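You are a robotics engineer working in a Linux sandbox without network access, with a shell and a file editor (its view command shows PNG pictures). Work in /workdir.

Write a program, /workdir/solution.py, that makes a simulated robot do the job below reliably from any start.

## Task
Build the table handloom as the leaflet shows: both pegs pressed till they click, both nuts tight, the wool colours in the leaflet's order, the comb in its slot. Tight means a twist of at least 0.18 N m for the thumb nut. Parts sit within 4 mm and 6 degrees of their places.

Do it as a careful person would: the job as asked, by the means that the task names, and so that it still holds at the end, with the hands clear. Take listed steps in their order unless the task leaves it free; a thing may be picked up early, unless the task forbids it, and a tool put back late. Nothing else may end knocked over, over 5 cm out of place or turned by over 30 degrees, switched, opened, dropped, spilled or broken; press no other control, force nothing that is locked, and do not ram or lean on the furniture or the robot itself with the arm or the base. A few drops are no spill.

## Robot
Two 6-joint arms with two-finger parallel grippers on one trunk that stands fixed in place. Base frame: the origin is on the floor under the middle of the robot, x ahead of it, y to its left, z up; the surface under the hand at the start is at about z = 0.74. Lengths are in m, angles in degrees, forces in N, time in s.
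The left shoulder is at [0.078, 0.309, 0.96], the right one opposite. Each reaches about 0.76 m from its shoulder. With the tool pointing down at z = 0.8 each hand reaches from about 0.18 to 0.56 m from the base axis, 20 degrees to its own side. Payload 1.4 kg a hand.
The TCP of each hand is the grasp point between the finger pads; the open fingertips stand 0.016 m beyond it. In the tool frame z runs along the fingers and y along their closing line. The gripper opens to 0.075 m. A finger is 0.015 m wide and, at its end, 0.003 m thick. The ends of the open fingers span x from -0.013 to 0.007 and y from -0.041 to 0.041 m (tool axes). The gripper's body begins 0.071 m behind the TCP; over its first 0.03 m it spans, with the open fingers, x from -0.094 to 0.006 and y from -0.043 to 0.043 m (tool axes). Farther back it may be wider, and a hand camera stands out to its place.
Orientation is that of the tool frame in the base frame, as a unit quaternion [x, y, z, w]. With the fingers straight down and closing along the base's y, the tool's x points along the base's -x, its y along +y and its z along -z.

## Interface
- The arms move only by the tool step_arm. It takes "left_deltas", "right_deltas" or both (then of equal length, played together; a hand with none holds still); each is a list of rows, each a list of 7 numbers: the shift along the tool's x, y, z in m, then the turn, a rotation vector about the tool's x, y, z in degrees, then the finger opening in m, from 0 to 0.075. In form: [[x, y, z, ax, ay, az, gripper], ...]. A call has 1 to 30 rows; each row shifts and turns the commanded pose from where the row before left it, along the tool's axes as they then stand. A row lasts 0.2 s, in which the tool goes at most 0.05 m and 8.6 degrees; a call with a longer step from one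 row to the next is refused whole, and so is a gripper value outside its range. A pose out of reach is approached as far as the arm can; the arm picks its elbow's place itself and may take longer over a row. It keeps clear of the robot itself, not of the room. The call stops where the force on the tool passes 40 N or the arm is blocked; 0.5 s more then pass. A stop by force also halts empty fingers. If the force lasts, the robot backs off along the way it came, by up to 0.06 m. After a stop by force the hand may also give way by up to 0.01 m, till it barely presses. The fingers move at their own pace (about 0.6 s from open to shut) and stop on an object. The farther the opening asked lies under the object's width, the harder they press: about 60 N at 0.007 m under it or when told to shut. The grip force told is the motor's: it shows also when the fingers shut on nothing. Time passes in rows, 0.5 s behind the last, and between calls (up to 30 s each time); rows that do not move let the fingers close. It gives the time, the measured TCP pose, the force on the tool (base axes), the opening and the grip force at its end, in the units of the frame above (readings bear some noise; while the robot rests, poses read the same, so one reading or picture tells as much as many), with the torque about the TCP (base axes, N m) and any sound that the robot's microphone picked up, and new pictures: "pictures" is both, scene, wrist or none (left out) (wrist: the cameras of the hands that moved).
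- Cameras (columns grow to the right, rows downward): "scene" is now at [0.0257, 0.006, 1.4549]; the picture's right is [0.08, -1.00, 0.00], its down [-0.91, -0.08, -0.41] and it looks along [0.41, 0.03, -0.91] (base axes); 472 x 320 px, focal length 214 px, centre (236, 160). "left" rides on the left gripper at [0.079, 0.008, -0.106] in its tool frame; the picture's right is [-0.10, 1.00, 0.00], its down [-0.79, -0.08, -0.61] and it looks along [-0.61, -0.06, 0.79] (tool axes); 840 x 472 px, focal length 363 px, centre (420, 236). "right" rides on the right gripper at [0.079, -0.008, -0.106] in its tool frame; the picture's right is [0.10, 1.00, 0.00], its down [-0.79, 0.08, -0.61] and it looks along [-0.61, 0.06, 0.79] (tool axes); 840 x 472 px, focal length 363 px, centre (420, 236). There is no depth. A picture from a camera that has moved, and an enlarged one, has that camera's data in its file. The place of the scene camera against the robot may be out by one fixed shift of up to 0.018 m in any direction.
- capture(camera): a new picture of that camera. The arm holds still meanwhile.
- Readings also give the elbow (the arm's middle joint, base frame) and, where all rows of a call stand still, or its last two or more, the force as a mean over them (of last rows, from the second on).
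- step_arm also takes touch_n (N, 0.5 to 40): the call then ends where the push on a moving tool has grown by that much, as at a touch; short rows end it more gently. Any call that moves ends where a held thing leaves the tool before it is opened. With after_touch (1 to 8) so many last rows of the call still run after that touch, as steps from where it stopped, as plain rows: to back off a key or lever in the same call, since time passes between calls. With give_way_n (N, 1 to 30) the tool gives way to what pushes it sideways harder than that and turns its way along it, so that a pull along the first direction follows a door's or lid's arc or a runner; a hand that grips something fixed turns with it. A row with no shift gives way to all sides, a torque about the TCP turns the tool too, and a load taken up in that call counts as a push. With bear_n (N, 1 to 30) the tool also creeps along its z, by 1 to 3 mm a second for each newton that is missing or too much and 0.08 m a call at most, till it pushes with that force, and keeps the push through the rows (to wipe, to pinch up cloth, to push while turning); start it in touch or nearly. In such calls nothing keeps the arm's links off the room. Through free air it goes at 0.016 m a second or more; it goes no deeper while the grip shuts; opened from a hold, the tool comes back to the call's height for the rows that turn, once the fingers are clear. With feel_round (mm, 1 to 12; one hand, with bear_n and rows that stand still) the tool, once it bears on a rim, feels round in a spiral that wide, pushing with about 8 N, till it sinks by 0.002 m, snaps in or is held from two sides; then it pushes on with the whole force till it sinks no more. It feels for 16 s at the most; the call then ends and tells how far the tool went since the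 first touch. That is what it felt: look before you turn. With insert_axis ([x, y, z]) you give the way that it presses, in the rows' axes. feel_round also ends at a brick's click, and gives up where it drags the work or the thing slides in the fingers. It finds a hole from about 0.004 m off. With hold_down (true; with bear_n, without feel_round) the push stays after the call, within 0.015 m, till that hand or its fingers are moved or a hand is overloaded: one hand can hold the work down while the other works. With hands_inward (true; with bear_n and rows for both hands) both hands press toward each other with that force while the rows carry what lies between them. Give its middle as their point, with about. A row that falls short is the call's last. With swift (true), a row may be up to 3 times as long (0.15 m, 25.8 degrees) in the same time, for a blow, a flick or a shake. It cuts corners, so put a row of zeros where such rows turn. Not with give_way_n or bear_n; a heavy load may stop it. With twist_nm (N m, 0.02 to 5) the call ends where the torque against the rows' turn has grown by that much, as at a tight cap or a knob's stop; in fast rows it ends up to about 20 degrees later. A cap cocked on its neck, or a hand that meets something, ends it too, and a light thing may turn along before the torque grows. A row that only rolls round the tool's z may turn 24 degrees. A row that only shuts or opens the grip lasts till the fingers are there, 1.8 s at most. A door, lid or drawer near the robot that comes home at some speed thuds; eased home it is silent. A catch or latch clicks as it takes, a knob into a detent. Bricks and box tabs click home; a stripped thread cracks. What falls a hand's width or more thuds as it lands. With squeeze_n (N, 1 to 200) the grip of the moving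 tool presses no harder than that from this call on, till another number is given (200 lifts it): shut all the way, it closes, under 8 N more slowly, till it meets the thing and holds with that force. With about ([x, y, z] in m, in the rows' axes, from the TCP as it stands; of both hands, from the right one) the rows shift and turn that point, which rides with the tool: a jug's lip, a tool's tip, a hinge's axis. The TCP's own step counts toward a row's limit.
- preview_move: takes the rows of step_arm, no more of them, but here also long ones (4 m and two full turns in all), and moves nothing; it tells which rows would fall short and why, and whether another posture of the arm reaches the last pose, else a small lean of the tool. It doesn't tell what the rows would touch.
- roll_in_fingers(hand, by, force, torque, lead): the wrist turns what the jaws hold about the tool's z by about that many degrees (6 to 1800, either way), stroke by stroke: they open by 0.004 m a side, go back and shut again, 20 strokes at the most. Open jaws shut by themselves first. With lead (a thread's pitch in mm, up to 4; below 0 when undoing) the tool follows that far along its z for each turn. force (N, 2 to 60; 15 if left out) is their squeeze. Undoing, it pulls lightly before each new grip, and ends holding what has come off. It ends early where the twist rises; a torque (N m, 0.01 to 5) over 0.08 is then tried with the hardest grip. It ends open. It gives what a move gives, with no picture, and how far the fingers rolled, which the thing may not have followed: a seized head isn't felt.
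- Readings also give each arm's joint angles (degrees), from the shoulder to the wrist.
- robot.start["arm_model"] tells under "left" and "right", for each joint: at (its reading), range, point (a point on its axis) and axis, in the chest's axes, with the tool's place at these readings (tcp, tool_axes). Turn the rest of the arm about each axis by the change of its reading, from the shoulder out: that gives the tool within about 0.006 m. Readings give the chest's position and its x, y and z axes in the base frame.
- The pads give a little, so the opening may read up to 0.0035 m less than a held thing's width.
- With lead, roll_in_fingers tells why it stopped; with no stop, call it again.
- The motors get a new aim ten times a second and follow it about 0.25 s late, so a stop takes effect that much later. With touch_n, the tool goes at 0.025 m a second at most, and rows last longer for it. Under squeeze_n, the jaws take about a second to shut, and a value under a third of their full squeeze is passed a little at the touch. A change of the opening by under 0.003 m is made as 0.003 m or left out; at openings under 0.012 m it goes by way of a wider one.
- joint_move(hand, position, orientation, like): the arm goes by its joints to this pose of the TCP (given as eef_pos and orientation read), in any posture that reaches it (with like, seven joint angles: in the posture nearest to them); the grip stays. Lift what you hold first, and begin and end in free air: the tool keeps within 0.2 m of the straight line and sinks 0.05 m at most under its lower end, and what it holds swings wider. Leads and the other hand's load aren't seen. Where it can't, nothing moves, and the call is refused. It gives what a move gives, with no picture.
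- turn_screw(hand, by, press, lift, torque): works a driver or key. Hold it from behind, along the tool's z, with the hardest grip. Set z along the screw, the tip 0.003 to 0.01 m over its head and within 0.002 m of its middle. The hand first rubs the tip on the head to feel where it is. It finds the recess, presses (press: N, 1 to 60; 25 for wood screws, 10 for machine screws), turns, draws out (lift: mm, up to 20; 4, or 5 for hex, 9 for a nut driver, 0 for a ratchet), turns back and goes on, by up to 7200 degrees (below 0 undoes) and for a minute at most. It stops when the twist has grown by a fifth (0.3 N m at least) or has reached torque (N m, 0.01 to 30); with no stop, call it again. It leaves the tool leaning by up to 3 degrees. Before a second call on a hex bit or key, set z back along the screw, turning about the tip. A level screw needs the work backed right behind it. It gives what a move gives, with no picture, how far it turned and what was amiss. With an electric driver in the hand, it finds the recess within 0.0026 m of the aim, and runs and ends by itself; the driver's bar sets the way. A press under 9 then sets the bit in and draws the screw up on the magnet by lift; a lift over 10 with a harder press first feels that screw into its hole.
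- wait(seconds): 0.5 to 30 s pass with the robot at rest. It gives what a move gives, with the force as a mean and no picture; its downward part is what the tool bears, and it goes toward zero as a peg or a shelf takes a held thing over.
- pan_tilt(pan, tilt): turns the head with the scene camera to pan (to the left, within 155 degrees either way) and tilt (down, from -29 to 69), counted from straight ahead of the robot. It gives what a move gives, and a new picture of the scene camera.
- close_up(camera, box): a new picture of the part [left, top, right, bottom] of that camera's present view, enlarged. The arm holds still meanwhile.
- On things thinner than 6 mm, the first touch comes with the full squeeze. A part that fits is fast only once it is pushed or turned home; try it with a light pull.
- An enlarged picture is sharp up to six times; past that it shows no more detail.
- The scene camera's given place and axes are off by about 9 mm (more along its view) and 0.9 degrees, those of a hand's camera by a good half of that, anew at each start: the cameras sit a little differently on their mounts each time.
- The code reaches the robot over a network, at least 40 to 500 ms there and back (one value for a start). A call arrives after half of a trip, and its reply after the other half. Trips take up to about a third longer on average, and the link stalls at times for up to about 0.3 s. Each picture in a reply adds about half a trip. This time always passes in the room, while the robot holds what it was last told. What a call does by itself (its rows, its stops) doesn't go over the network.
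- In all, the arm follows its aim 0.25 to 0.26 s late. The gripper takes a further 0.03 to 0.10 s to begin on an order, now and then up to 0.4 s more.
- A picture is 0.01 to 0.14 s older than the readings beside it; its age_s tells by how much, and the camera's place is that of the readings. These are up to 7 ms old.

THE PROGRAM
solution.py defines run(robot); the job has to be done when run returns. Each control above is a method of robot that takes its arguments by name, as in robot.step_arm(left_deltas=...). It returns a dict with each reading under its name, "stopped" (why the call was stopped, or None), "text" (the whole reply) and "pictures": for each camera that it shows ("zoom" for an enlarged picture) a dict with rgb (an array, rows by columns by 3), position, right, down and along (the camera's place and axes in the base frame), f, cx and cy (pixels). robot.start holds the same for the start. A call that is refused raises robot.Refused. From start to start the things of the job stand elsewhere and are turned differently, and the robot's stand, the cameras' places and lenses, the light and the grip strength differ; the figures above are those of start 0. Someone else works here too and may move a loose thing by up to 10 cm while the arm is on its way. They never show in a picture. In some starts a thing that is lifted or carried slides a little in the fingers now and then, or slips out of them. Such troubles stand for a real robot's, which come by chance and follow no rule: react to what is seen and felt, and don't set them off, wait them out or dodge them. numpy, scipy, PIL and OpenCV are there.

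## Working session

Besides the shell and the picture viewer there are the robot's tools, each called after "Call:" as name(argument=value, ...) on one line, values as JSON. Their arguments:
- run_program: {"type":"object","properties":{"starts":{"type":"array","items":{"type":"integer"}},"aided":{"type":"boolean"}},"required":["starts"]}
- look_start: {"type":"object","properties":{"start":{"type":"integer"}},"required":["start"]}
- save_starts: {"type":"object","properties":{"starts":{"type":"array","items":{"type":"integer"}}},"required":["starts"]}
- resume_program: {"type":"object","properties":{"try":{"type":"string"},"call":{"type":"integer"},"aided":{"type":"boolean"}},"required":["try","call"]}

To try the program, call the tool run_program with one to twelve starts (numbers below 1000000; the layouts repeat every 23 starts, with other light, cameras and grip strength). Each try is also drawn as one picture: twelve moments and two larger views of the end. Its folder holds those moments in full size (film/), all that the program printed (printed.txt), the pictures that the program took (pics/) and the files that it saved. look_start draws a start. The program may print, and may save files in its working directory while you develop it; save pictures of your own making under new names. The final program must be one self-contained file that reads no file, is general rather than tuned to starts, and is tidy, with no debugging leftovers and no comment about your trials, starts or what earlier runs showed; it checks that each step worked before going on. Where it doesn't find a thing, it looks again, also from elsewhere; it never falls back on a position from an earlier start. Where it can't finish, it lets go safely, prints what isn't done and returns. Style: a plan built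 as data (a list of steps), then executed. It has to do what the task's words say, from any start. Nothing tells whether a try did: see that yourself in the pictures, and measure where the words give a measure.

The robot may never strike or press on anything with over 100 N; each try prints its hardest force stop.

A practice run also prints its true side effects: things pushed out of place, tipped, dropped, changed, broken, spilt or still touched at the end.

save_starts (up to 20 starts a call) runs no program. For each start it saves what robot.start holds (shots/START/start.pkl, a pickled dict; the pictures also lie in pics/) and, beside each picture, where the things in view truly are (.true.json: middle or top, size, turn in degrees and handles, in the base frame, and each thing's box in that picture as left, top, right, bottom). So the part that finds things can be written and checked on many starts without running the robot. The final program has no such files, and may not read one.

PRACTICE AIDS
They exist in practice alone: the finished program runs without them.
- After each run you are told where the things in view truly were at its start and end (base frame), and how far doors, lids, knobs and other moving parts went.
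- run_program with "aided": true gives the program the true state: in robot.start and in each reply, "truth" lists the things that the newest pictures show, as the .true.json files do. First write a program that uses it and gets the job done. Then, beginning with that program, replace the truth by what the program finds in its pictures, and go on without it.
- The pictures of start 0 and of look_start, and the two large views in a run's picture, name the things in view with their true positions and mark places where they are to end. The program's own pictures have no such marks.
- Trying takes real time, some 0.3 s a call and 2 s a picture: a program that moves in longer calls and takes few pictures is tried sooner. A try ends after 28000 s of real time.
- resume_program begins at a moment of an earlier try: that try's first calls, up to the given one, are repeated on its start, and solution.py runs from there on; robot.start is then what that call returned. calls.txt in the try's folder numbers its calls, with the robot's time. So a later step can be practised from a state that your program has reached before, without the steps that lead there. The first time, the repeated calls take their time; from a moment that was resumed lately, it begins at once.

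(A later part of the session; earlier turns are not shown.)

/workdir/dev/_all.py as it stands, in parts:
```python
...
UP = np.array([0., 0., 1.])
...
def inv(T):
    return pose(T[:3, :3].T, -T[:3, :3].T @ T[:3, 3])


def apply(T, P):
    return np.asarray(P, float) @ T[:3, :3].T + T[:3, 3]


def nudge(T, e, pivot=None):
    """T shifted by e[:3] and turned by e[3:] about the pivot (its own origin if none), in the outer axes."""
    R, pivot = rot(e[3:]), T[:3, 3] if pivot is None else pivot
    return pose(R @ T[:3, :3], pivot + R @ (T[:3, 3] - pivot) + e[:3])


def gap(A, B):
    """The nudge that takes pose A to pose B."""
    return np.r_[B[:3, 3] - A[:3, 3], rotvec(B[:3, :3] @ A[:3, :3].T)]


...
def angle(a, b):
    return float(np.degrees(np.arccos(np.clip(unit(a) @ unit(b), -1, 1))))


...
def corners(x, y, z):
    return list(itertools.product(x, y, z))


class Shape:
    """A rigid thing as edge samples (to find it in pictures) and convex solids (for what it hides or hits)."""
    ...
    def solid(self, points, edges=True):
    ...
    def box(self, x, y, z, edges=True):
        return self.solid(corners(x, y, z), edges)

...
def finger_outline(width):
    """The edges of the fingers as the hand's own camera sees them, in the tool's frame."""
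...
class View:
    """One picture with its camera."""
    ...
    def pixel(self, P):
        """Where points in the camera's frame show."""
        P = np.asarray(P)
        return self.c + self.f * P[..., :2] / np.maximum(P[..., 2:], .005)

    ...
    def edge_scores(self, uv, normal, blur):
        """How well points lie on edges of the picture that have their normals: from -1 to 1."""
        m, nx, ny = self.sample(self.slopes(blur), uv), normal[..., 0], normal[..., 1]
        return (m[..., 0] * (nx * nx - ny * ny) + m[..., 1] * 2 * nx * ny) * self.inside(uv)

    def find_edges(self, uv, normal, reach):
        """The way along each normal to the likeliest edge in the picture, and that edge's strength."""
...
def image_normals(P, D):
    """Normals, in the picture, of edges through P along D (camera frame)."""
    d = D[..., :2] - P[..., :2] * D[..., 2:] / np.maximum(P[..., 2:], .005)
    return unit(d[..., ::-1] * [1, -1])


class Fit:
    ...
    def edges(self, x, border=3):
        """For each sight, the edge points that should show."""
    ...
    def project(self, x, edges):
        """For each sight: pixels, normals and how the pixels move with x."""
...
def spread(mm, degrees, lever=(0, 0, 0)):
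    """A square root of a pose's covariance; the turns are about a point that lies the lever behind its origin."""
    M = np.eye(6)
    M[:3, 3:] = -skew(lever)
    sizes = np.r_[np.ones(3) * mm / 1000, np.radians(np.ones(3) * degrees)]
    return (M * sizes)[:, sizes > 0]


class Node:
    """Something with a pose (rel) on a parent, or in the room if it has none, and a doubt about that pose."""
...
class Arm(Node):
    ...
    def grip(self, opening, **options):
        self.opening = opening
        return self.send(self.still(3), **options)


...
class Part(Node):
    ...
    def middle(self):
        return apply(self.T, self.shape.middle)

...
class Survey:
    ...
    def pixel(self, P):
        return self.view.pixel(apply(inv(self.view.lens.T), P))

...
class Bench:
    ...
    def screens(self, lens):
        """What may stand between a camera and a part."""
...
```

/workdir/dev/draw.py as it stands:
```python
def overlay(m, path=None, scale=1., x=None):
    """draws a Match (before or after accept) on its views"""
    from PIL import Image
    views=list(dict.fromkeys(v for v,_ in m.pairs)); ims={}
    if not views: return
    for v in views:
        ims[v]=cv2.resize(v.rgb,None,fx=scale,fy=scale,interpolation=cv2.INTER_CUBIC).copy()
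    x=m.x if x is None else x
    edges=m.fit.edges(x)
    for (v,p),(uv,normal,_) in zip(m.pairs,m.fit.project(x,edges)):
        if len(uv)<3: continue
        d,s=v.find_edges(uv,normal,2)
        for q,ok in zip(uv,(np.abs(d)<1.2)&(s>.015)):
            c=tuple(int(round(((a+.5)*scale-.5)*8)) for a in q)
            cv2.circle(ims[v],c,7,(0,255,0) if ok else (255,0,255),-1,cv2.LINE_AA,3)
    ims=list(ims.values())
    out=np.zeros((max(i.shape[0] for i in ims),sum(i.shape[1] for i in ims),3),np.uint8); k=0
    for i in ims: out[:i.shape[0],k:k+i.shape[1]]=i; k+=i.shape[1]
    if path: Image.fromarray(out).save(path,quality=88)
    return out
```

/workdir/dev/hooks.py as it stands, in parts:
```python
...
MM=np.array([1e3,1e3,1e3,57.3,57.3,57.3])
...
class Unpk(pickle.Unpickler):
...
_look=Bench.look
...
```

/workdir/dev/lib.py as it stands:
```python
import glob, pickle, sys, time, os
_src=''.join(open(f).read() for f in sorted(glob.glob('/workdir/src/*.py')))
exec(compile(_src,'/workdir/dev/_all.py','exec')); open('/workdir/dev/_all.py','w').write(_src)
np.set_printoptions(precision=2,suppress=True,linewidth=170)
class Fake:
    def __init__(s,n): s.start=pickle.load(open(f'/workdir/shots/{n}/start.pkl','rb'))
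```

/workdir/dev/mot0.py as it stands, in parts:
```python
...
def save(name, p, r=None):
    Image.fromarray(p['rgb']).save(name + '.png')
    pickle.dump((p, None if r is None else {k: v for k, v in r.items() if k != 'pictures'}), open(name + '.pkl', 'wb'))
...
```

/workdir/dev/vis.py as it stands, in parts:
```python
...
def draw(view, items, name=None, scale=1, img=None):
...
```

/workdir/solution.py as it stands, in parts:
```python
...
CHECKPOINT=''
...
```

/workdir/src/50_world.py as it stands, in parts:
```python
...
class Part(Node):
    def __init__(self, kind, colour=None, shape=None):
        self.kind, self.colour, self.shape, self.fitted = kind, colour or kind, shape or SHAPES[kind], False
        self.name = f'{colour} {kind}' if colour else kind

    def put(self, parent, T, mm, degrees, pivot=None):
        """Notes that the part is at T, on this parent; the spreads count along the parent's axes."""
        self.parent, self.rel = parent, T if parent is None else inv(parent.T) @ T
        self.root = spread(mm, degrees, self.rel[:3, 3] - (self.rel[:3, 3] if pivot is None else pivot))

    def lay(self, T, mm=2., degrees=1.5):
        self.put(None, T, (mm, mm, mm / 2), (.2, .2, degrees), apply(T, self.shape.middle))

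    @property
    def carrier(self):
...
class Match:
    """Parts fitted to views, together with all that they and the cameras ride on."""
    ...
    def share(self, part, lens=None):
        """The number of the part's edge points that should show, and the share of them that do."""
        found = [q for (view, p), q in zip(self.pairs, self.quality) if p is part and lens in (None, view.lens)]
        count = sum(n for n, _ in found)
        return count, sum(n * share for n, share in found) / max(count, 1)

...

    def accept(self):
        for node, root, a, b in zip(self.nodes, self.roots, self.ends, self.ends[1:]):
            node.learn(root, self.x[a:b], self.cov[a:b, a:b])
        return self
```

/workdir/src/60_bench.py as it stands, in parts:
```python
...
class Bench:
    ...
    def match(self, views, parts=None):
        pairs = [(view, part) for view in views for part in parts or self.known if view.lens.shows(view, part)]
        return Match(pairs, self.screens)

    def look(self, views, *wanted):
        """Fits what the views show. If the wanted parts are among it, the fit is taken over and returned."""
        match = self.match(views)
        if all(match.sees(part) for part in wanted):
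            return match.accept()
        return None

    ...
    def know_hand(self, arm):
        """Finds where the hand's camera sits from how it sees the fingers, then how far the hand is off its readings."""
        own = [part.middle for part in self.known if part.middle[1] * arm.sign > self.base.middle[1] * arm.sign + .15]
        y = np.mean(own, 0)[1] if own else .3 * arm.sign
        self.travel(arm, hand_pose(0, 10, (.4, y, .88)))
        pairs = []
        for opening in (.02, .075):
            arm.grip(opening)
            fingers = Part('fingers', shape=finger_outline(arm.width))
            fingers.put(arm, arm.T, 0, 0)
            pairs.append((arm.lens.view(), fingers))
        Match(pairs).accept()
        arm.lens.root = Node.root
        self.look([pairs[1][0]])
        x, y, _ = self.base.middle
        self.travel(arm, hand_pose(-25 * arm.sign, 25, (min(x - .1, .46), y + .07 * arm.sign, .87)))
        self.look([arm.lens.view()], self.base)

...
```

View /workdir/v/a.png

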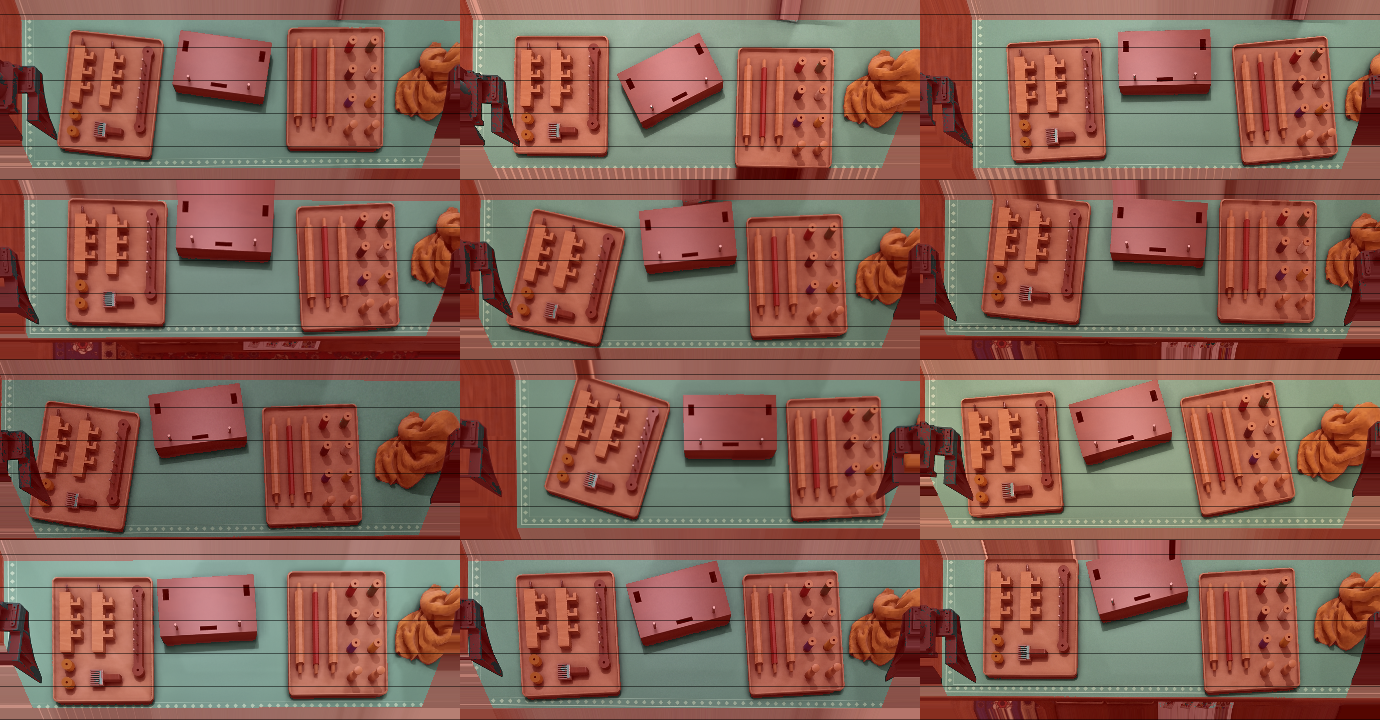

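```bash
cd /workdir; python - <<'E'
import re
p='src/50_world.py'; s=open(p).read()
s=s.replace('''    def accept(self):
        for node, root''','''    def seek(self, part):
        """Tries whether the part suits the pictures better a little way off. If so, it is noted there."""
        poses, rng = self.poses(self.x), np.random.default_rng(0)
        sights = [(view, inv(poses[view.lens]) @ poses[part.parent], P, D) for (view, p), (P, D, _) in
                  zip(self.pairs, self.fit.edges(self.x, -30)) if p is part and len(P) > 10]
        rel, root = inv(poses[part.parent]) @ poses[part], part.leeway

        def scores(draws, blur):
            e = draws @ root.T
            R = Rotation.from_rotvec(e[:, 3:]).as_matrix() @ rel[:3, :3]
            total = 0
            for view, T, P, D in sights:
                some = slice(None, None, len(P) // 100 + 1)
                C = (T[:3, :3] @ R @ P[some].T).transpose(0, 2, 1) + apply(T, rel[:3, 3] + e[:, :3])[:, None]
                normal = image_normals(apply(T @ rel, P[some]), D[some] @ (T @ rel)[:3, :3].T)
                total = total + view.edge_scores(view.pixel(C), normal, blur).mean(1)
            return total

        draws = rng.normal(size=(2500, root.shape[1]))
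        for blur, scatter in ((3., .15), (1.5, .05)):
            best = draws[np.argsort(-scores(draws, blur))[:25]]
            draws = np.repeat(best, 30, 0) + rng.normal(size=(750, root.shape[1])) * scatter
        draws[0] = 0
        final = scores(draws, 1.5)
        better = bool(sights) and final.max() > 1.15 * final[0] + .02
        if better:
            part.rel = nudge(rel, root @ draws[final.argmax()])
        return better

    def accept(self):
        for node, root''')
s=s.replace('''        self.put(None, T, (mm, mm, mm / 2), (.2, .2, degrees), apply(T, self.shape.middle))
''','''        self.put(None, T, (mm, mm, mm / 2), (.2, .2, degrees), apply(T, self.shape.middle))
        self.leeway = spread((12, 12, 0), (0, 0, 4), T[:3, 3] - self.middle)
''')
s=s.replace('''        self.name = f'{colour} {kind}' if colour else kind
''','''        self.name = f'{colour} {kind}' if colour else kind
        self.leeway = None   # how far it may have moved unseen, as a spread
''')
s=s.replace("        self.root = spread(mm, degrees, self.rel[:3, 3] - (self.rel[:3, 3] if pivot is None else pivot))\n",
"        self.root = spread(mm, degrees, self.rel[:3, 3] - (self.rel[:3, 3] if pivot is None else pivot))\n        self.leeway = 3 * self.root\n")
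s=s.replace('''        rel, root = inv(poses[part.parent]) @ poses[part], part.leeway
''','''        rel, root = inv(poses[part.parent]) @ poses[part], part.leeway
        if not sights:
            return False
''').replace("better = bool(sights) and final.max()","better = final.max()")
open(p,'w').write(s)
p='src/60_bench.py'; s=open(p).read()
s=s.replace('''        return Match(pairs, self.screens)
''','''        match = Match(pairs, self.screens)
        poor = [part for part in match.nodes if part in self.parts and match.share(part)[0] >= 20 and match.share(part)[1] < .8]
        return Match(pairs, self.screens) if sum(match.seek(part) for part in poor) else match
''')
s=s.replace('''        pairs = []
        for opening in (.02, .075):
            arm.grip(opening)
            fingers = Part('fingers', shape=finger_outline(arm.width))
            fingers.put(arm, arm.T, 0, 0)
            pairs.append((arm.lens.view(), fingers))
        Match(pairs).accept()
        arm.lens.root = Node.root
        self.look([pairs[1][0]])
''','''        view, fingers = arm.lens.view(), Part('fingers', shape=finger_outline(arm.width))
        fingers.put(arm, arm.T, 0, 0)
        Match([(view, fingers)]).accept()
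        arm.lens.root = Node.root
        self.look([view])
''')
open(p,'w').write(s)
E
cat > dev/tlook.py <<'E'
"""replays saved looks: tlook.py run_dir [numbers]"""
exec(open('/workdir/dev/lib.py').read()); CHECKPOINT=''
exec(open('/workdir/dev/draw.py').read()); exec(open('/workdir/dev/hooks.py').read())
def load(d,n):
    n,b=Unpk(open(glob.glob(f'{d}/ck_{n:03d}_look.pkl')[0],'rb')).load()
    lenses={l.name:l for l in [a.lens for a in b.arms]+[b.head]}
    views=[]
    for e in pickle.load(open(f'{d}/v{n:03d}.pkl','rb')):
        v=View.__new__(View); v.rgb=e['rgb'] if 'rgb' in e else cv2.imdecode(e['png'],1); v.f,v.c,v.lens=e['f'],e['c'],lenses[e['lens']]; v.size=np.array(v.rgb.shape[1::-1]); v.cache={}; views.append(v)
    for p in b.known:
        if not hasattr(p,'leeway'): p.lay(p.T)
    return b,views
if __name__=='__main__':
  d=sys.argv[1]
  for n in list(map(int,sys.argv[2:])) or sorted(int(f[-7:-4]) for f in glob.glob(d+'/v???.pkl')):
    b,views=load(d,n); t=time.time(); before={p:p.rel for p in b.known}
    m=b.match(views); overlay(m,f'v/o{n:03d}.jpg')
    print(n,'%.1fs'%(time.time()-t),' '.join('%s:%s=%d/%.2f'%(v.lens.name[0],p.name.split()[0],*q) for (v,p),q in zip(m.pairs,m.quality) if q[0]>=15),'|',[(p.name,gap(T,p.rel)*MM) for p,T in before.items() if T is not p.rel])
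E
python dev/tlook.py runs/012_start8; python dev/tlook.py runs/012_start9;  python dev/tlook.py runs/012_start4
```

```text
15 0.7s l:base=250/0.90 l:rail=288/0.96 l:upright=328/0.68 l:upright=305/0.66 l:comb=99/0.77 l:nut=83/0.98 | [('comb', array([-3.1, -1.1, -0. , -0. ,  0. ,  3.8]))]
17 0.4s l:base=351/0.93 l:heddle=98/0.99 l:blue=116/0.92 l:yellow=103/0.78 l:black=116/0.90 l:beam=139/0.81 l:beam=156/0.96 l:rail=198/0.97 | []
24 1.2s r:base=166/0.78 r:heddle=147/0.84 r:red=190/0.89 r:blue=186/0.95 r:green=190/0.93 r:yellow=169/0.87 r:black=186/0.94 r:cream=168/0.88 r:beam=213/0.92 r:beam=185/0.94 r:peg=67/0.99 r:peg=73/1.00 | [('base', array([ 2.5, -1.7,  0.3,  0. ,  0. , -0.8])), ('peg', array([-1.1,  2.1,  0.9,  0. ,  0. ,  2.6]))]
26 0.4s r:base=298/0.89 r:heddle=45/0.98 r:beam=66/1.00 r:rail=361/0.91 r:upright=307/0.79 r:upright=336/0.90 | []
30 0.6s l:base=85/0.81 l:rail=246/0.93 l:upright=219/0.96 l:upright=45/1.00 l:comb=202/0.65 l:nut=83/0.99 l:nut=51/0.98 | [('upright', array([ 5.8, -1. ,  0.3, -0. , -0. ,  0.3]))]
32 0.4s l:base=26/0.92 l:rail=248/0.90 l:upright=256/0.96 l:upright=269/0.99 | [('upright', array([ 8.1,  0.9,  0.1, -0. ,  0.1, -0.2]))]
34 0.5s l:base=165/0.87 l:rail=124/0.91 l:upright=46/0.98 l:upright=206/0.95 l:comb=197/0.58 l:nut=84/1.00 l:nut=84/0.99 | [('upright', array([ 7.3,  0.5,  0.1, -0. ,  0. ,  1.3]))]
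36 0.4s l:base=228/0.90 l:rail=318/0.96 l:upright=289/0.94 l:upright=298/0.95 | [('upright', array([ 7.7,  0.6, -0.1,  0. , -0. ,  0.2]))]
39 0.8s r:base=88/0.84 r:heddle=91/0.92 r:blue=187/0.97 r:yellow=130/0.88 r:black=115/0.98 r:cream=84/0.93 r:beam=129/0.92 r:beam=117/0.92 r:peg=82/0.98 r:peg=75/0.97 | [('peg', array([-5.8,  4.9,  0.3,  0. ,  0. ,  5.2]))]
41 0.3s r:base=25/1.00 r:heddle=65/0.89 r:red=186/0.85 r:green=159/0.90 r:black=45/1.00 r:cream=70/0.89 r:beam=80/0.99 r:beam=51/0.98 | []
43 0.4s r:base=178/0.92 r:heddle=144/0.93 r:red=192/0.97 r:blue=185/0.86 r:yellow=188/0.87 r:black=123/0.92 r:cream=188/0.87 r:beam=129/0.98 r:beam=94/0.84 | []
45 0.4s r:base=142/0.87 r:heddle=131/0.98 r:blue=187/0.87 r:green=93/0.98 r:yellow=88/0.75 r:black=188/0.95 r:cream=191/0.86 r:beam=143/0.99 r:beam=124/0.97 | []
14 0.7s l:base=245/0.86 l:rail=285/0.96 l:upright=294/0.67 l:upright=319/0.65 l:comb=122/0.79 l:nut=83/0.99 | [('upright', array([ 2.6, -0.7, -0.9,  0. , -0. ,  0.3])), ('comb', array([-2.1, -1.1, -0.1,  0. , -0. ,  3.8]))]
16 1.1s l:base=324/0.90 l:heddle=67/0.88 l:blue=138/0.60 l:black=191/0.63 l:beam=75/0.59 l:beam=193/0.81 l:rail=233/0.93 l:upright=52/0.96 | [('beam', array([ 5.9, 33. , -0.5, -0. , -0. ,  0.4]))]
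23 1.6s r:base=193/0.70 r:heddle=160/0.89 r:red=191/0.87 r:blue=185/0.95 r:green=189/0.88 r:yellow=185/0.95 r:black=189/0.91 r:cream=171/0.94 r:beam=244/0.86 r:beam=209/0.77 r:peg=24/1.00 r:peg=19/0.95 | [('beam', array([ 0.2,  0. , -0.3,  0. , -0. , -0.6]))]
25 0.4s r:base=321/0.89 r:beam=57/1.00 r:rail=440/0.90 r:upright=341/0.69 r:upright=372/0.91 | []
29 0.6s l:base=105/0.87 l:rail=204/0.90 l:upright=176/0.59 l:upright=36/0.94 l:comb=179/0.63 l:nut=83/0.98 l:nut=85/0.93 | [('comb', array([-0.2, -1.9, -0.2,  0. ,  0. ,  0.5]))]
31 0.4s l:base=78/0.94 l:rail=244/0.86 l:upright=266/0.95 l:upright=286/0.93 | [('upright', array([7.1, 0.4, 0.5, 0. , 0. , 0.2]))]
33 0.6s l:base=183/0.87 l:rail=111/0.90 l:upright=49/1.00 l:upright=193/0.91 l:comb=196/0.65 l:nut=84/0.95 l:nut=85/0.99 | [('upright', array([ 6.9, -0.4,  0.2, -0. ,  0. ,  0.8]))]
35 0.4s l:base=249/0.90 l:rail=320/0.92 l:upright=323/0.93 l:upright=337/0.92 | [('upright', array([ 6. , -1.1, -0.2,  0. , -0. ,  0.6]))]
38 0.5s r:base=157/0.86 r:heddle=83/0.92 r:blue=188/0.96 r:yellow=76/0.91 r:black=182/0.92 r:cream=169/0.95 r:beam=164/0.94 r:beam=110/0.85 r:peg=83/0.96 r:peg=86/0.98 | []
40 0.3s r:heddle=80/0.99 r:red=189/0.88 r:green=179/0.92 r:black=87/0.89 r:cream=62/0.85 r:beam=90/0.99 r:beam=71/0.83 | []
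42 0.4s r:base=118/0.86 r:heddle=170/0.95 r:red=160/0.93 r:blue=186/0.83 r:green=60/0.95 r:yellow=167/0.84 r:black=128/0.90 r:cream=190/0.86 r:beam=135/0.99 r:beam=113/1.00 | []
44 0.3s r:base=165/0.89 r:heddle=136/0.99 r:red=41/0.90 r:blue=160/0.91 r:green=149/0.97 r:black=189/0.94 r:cream=190/0.87 r:beam=154/0.98 r:beam=162/0.99 | []
14 0.7s l:base=204/0.88 l:rail=408/0.93 l:upright=394/0.88 l:upright=331/0.97 l:comb=180/0.72 l:nut=78/0.99 l:nut=85/1.00 | [('comb', array([ 7.9, -3.4, -0.3, -0. ,  0. ,  0.5]))]
16 0.4s l:base=341/0.90 l:heddle=113/0.99 l:blue=98/0.90 l:yellow=38/0.92 l:black=130/0.65 l:cream=155/0.83 l:beam=153/0.88 l:beam=205/0.86 l:rail=132/0.92 | []
23 0.5s r:base=217/0.81 r:heddle=165/0.90 r:red=190/0.82 r:blue=186/0.90 r:green=189/0.85 r:yellow=184/0.92 r:black=187/0.88 r:cream=155/0.92 r:beam=252/0.90 r:beam=179/0.80 r:peg=34/1.00 r:peg=36/1.00 | []
25 0.3s r:base=344/0.91 r:heddle=59/0.88 r:beam=92/0.99 r:rail=392/0.93 r:upright=322/0.88 r:upright=331/0.88 | []
29 0.4s l:base=96/0.91 l:rail=372/0.89 l:upright=218/0.92 l:upright=31/0.94 l:comb=204/0.63 l:nut=83/0.96 l:nut=84/0.93 | []
31 0.2s l:base=23/0.96 l:rail=143/0.87 l:upright=283/0.93 l:upright=261/0.93 | []
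33 0.5s l:base=93/0.83 l:rail=167/0.91 l:upright=150/0.87 l:upright=227/0.96 l:comb=196/0.64 l:nut=85/0.99 l:nut=74/0.95 | [('comb', array([-3.7, -0.3,  0.3, -0. , -0. ,  1. ]))]
35 0.2s l:base=243/0.89 l:rail=332/0.94 l:upright=352/0.91 l:upright=301/0.90 | []
38 0.5s r:base=126/0.81 r:heddle=90/0.83 r:red=55/0.65 r:blue=186/0.95 r:green=53/0.83 r:yellow=66/0.97 r:black=187/0.91 r:cream=165/0.96 r:beam=188/0.96 r:beam=111/0.88 r:peg=83/0.93 r:peg=85/0.96 | []
40 0.3s r:base=85/0.87 r:heddle=82/0.99 r:red=186/0.89 r:green=183/0.92 r:black=105/0.85 r:cream=82/0.91 r:beam=94/0.98 r:beam=66/0.85 | []
42 0.4s r:base=189/0.83 r:heddle=173/0.95 r:red=139/0.95 r:blue=185/0.84 r:green=122/0.92 r:yellow=188/0.85 r:black=130/0.92 r:cream=190/0.86 r:beam=136/0.98 r:beam=104/1.00 | []
44 0.4s r:base=193/0.88 r:heddle=138/0.99 r:red=59/0.92 r:blue=187/0.87 r:green=146/0.96 r:yellow=26/0.69 r:black=188/0.96 r:cream=189/0.87 r:beam=147/0.99 r:beam=161/0.99 | []
```

```bash
cd /workdir; cat > dev/t.py <<'E'
__name__='x'
exec(open('/workdir/dev/tlook.py').read())
from PIL import Image
ims=[]
for d,n in (('runs/012_start4',33),('runs/012_start8',30)):
    b,views=load(d,n); m=b.match(views); comb=[p for p in b.known if p.kind=='comb'][0]
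    S=3; o=overlay(m,None,S); m.accept()
    uv=views[0].pixel(apply(inv(views[0].lens.T),comb.middle))*S; x,y=int(max(uv[0]-400,0)),int(max(uv[1]-200,0))
    raw=cv2.resize(views[0].rgb,None,fx=S,fy=S,interpolation=cv2.INTER_CUBIC); raw=(255*(raw/255)**.7).astype(np.uint8)
    ims.append(np.hstack([raw[y:y+400,x:x+800],o[y:y+400,x:x+800]]))
Image.fromarray(np.vstack(ims)).save('v/a.png')
E
python dev/t.py
```

```text
(no output)
```

View /workdir/v/a.png

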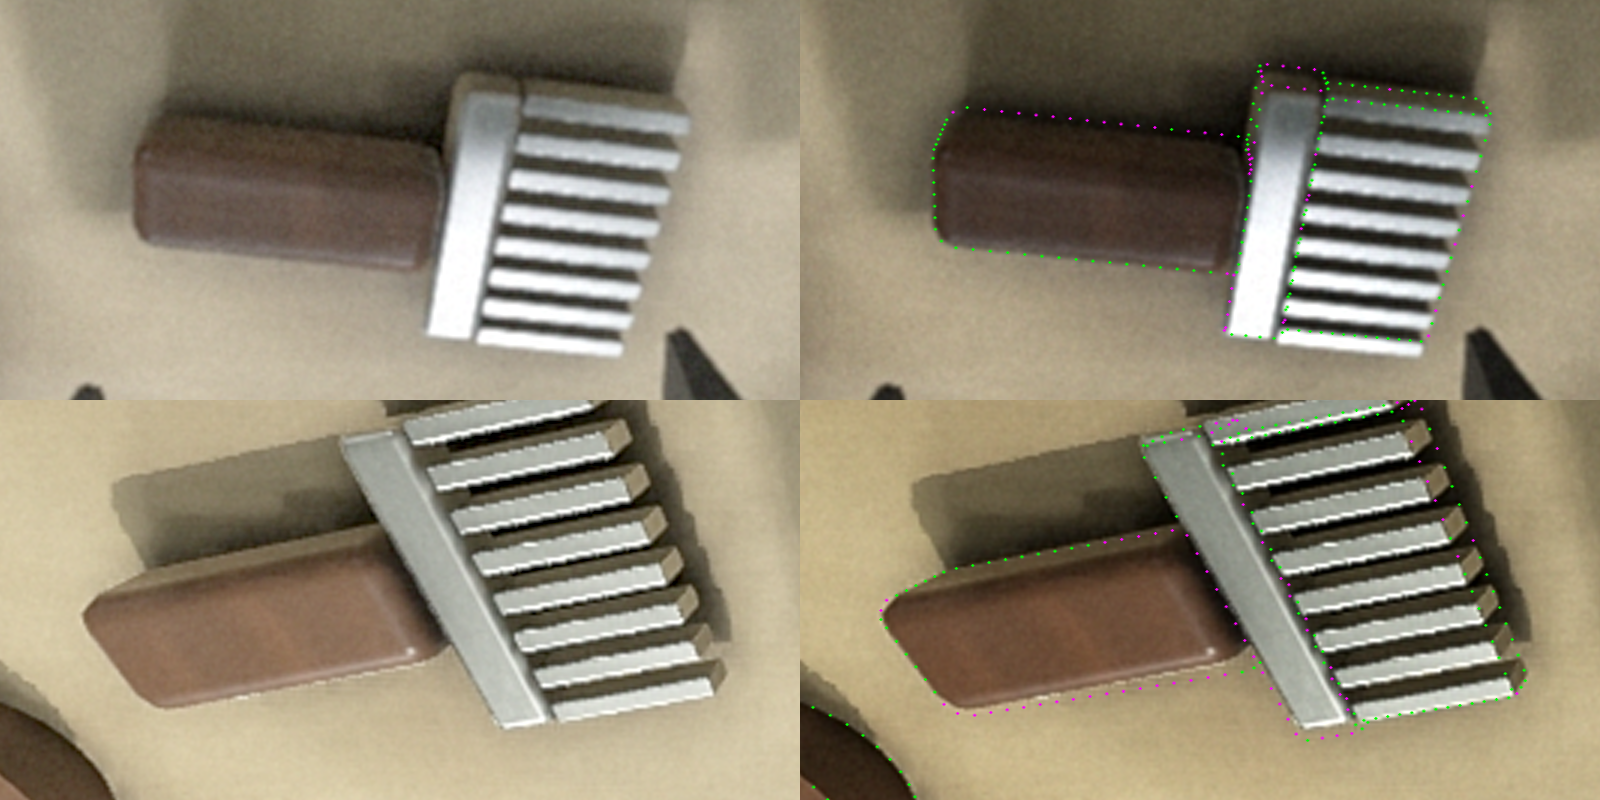

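```bash
cd /workdir; cat > dev/t.py <<'E'
__name__='x'
exec(open('/workdir/dev/tlook.py').read())
from PIL import Image
def shape(p):
    tx,tw,ty,tl,bx,by,bz,hx,hy,ch,L=np.array(p)/1000
    s=Shape(.004)
    for y in np.linspace(-1,1,8)*(ty-tw/2): s.box((-tx,tx),(y-tw/2,y+tw/2),(0,tl))
    s.step=.002
    s.box((-bx,bx),(-by,by),(tl,bz)); s.sharp=len(s.edges)
    X,Y,x,y=(-hx,hx),(-hy,hy),(ch-hx,hx-ch),(ch-hy,hy-ch)
    return s.solid(corners(X,y,(bz+ch,L-ch))+corners(x,Y,(bz+ch,L-ch))+corners(x,y,(bz,L)))
p=np.array([3.6,3,21.6,26,4.7,22,36,9,9,2,85.])
data=[]
for d,n in (('4',14),('4',29),('4',33),('8',30),('8',34),('9',29),('9',33),('8',15),('9',14)):
    b,views=load('runs/012_start'+d,n); comb=[q for q in b.known if q.kind=='comb'][0]; comb.shape=shape(p)
    b.match(views).accept(); b.match(views).accept(); 
    for a in b.arms: a.doubt=lambda: Node.root
    data.append((b,views[0],comb))
def total(p,keep=False):
    s=shape(p); out=[]
    for b,v,comb in data:
        comb.shape=s; T=comb.T; comb.put(None,T,(2,2,1.5),2,comb.middle)
        m=Match([(v,comb)],lambda l:[e for e in b.screens(l) if e[0] in b.arms],(3,2,2))
        (uv,nr,_),=m.fit.project(m.x,m.fit.edges(m.x)); d,st=v.find_edges(uv,nr,3)
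        out.append(np.mean(np.exp(-(d/1.)**2)*(st>.015)))
        if keep: comb.rel=m.poses(m.x)[comb]; ms.append(m)
    return np.mean(out)
for step in (.6,.4,.3,.2):
    ms=[]; best=total(p,True); best=total(p)
    for i in range(len(p)):
        for k in (1,-1):
            while True:
                q=p.copy(); q[i]+=k*step; t=total(q)
                if t<=best+.001: break
                p,best=q,t
    print(step,best,p,flush=True)
ms=[]; total(p,True); print([m.quality for m in ms], [round(angle(c.T[:3,2],UP),1) for _,_,c in data],[round(c.middle[2],4) for _,_,c in data])
ims=[]
for m,(b,v,comb) in list(zip(ms,data))[1:5]:
    o=overlay(m,None,2.4); uv=v.pixel(apply(inv(v.lens.T),comb.middle))*2.4; x,y=int(max(uv[0]-300,0)),int(max(uv[1]-170,0)); ims.append(o[y:y+340,x:x+600])
Image.fromarray(np.vstack([np.hstack(ims[:2]),np.hstack(ims[2:])])).save('v/a.png')
E
time python dev/t.py
```

```text
0.6 0.6779839953873841 [ 5.4  3.  21.6 26.   4.1 21.4 35.4  7.8  9.   2.  85. ]
0.4 0.7063107051424652 [ 5.   3.  22.  26.   4.5 21.8 35.4  7.8  9.   2.  85.4]
0.3 0.7191520956953079 [ 4.7  3.  22.  26.   4.5 21.8 35.4  7.8  9.   2.  85.4]
0.2 0.7222807115525146 [ 4.7  3.  22.  26.   4.5 21.6 35.4  7.8  9.   2.  85.4]
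[[(212, 0.9009433962264151)], [(272, 0.8492647058823529)], [(266, 0.9135338345864662)], [(303, 0.8778877887788779)], [(267, 0.9363295880149812)], [(244, 0.8852459016393442)], [(260, 0.9346153846153846)], [(253, 0.43873517786561267)], [(220, 0.8454545454545455)]] [88.2, 89.3, 88.8, 90.2, 88.4, 89.2, 88.5, 90.3, 91.0] [np.float64(0.7538), np.float64(0.7543), np.float64(0.7528), np.float64(0.754), np.float64(0.7528), np.float64(0.7537), np.float64(0.7527), np.float64(0.7553), np.float64(0.7552)]
real	0m25.427s
user	0m31.442s
sys	0m0.361s
```

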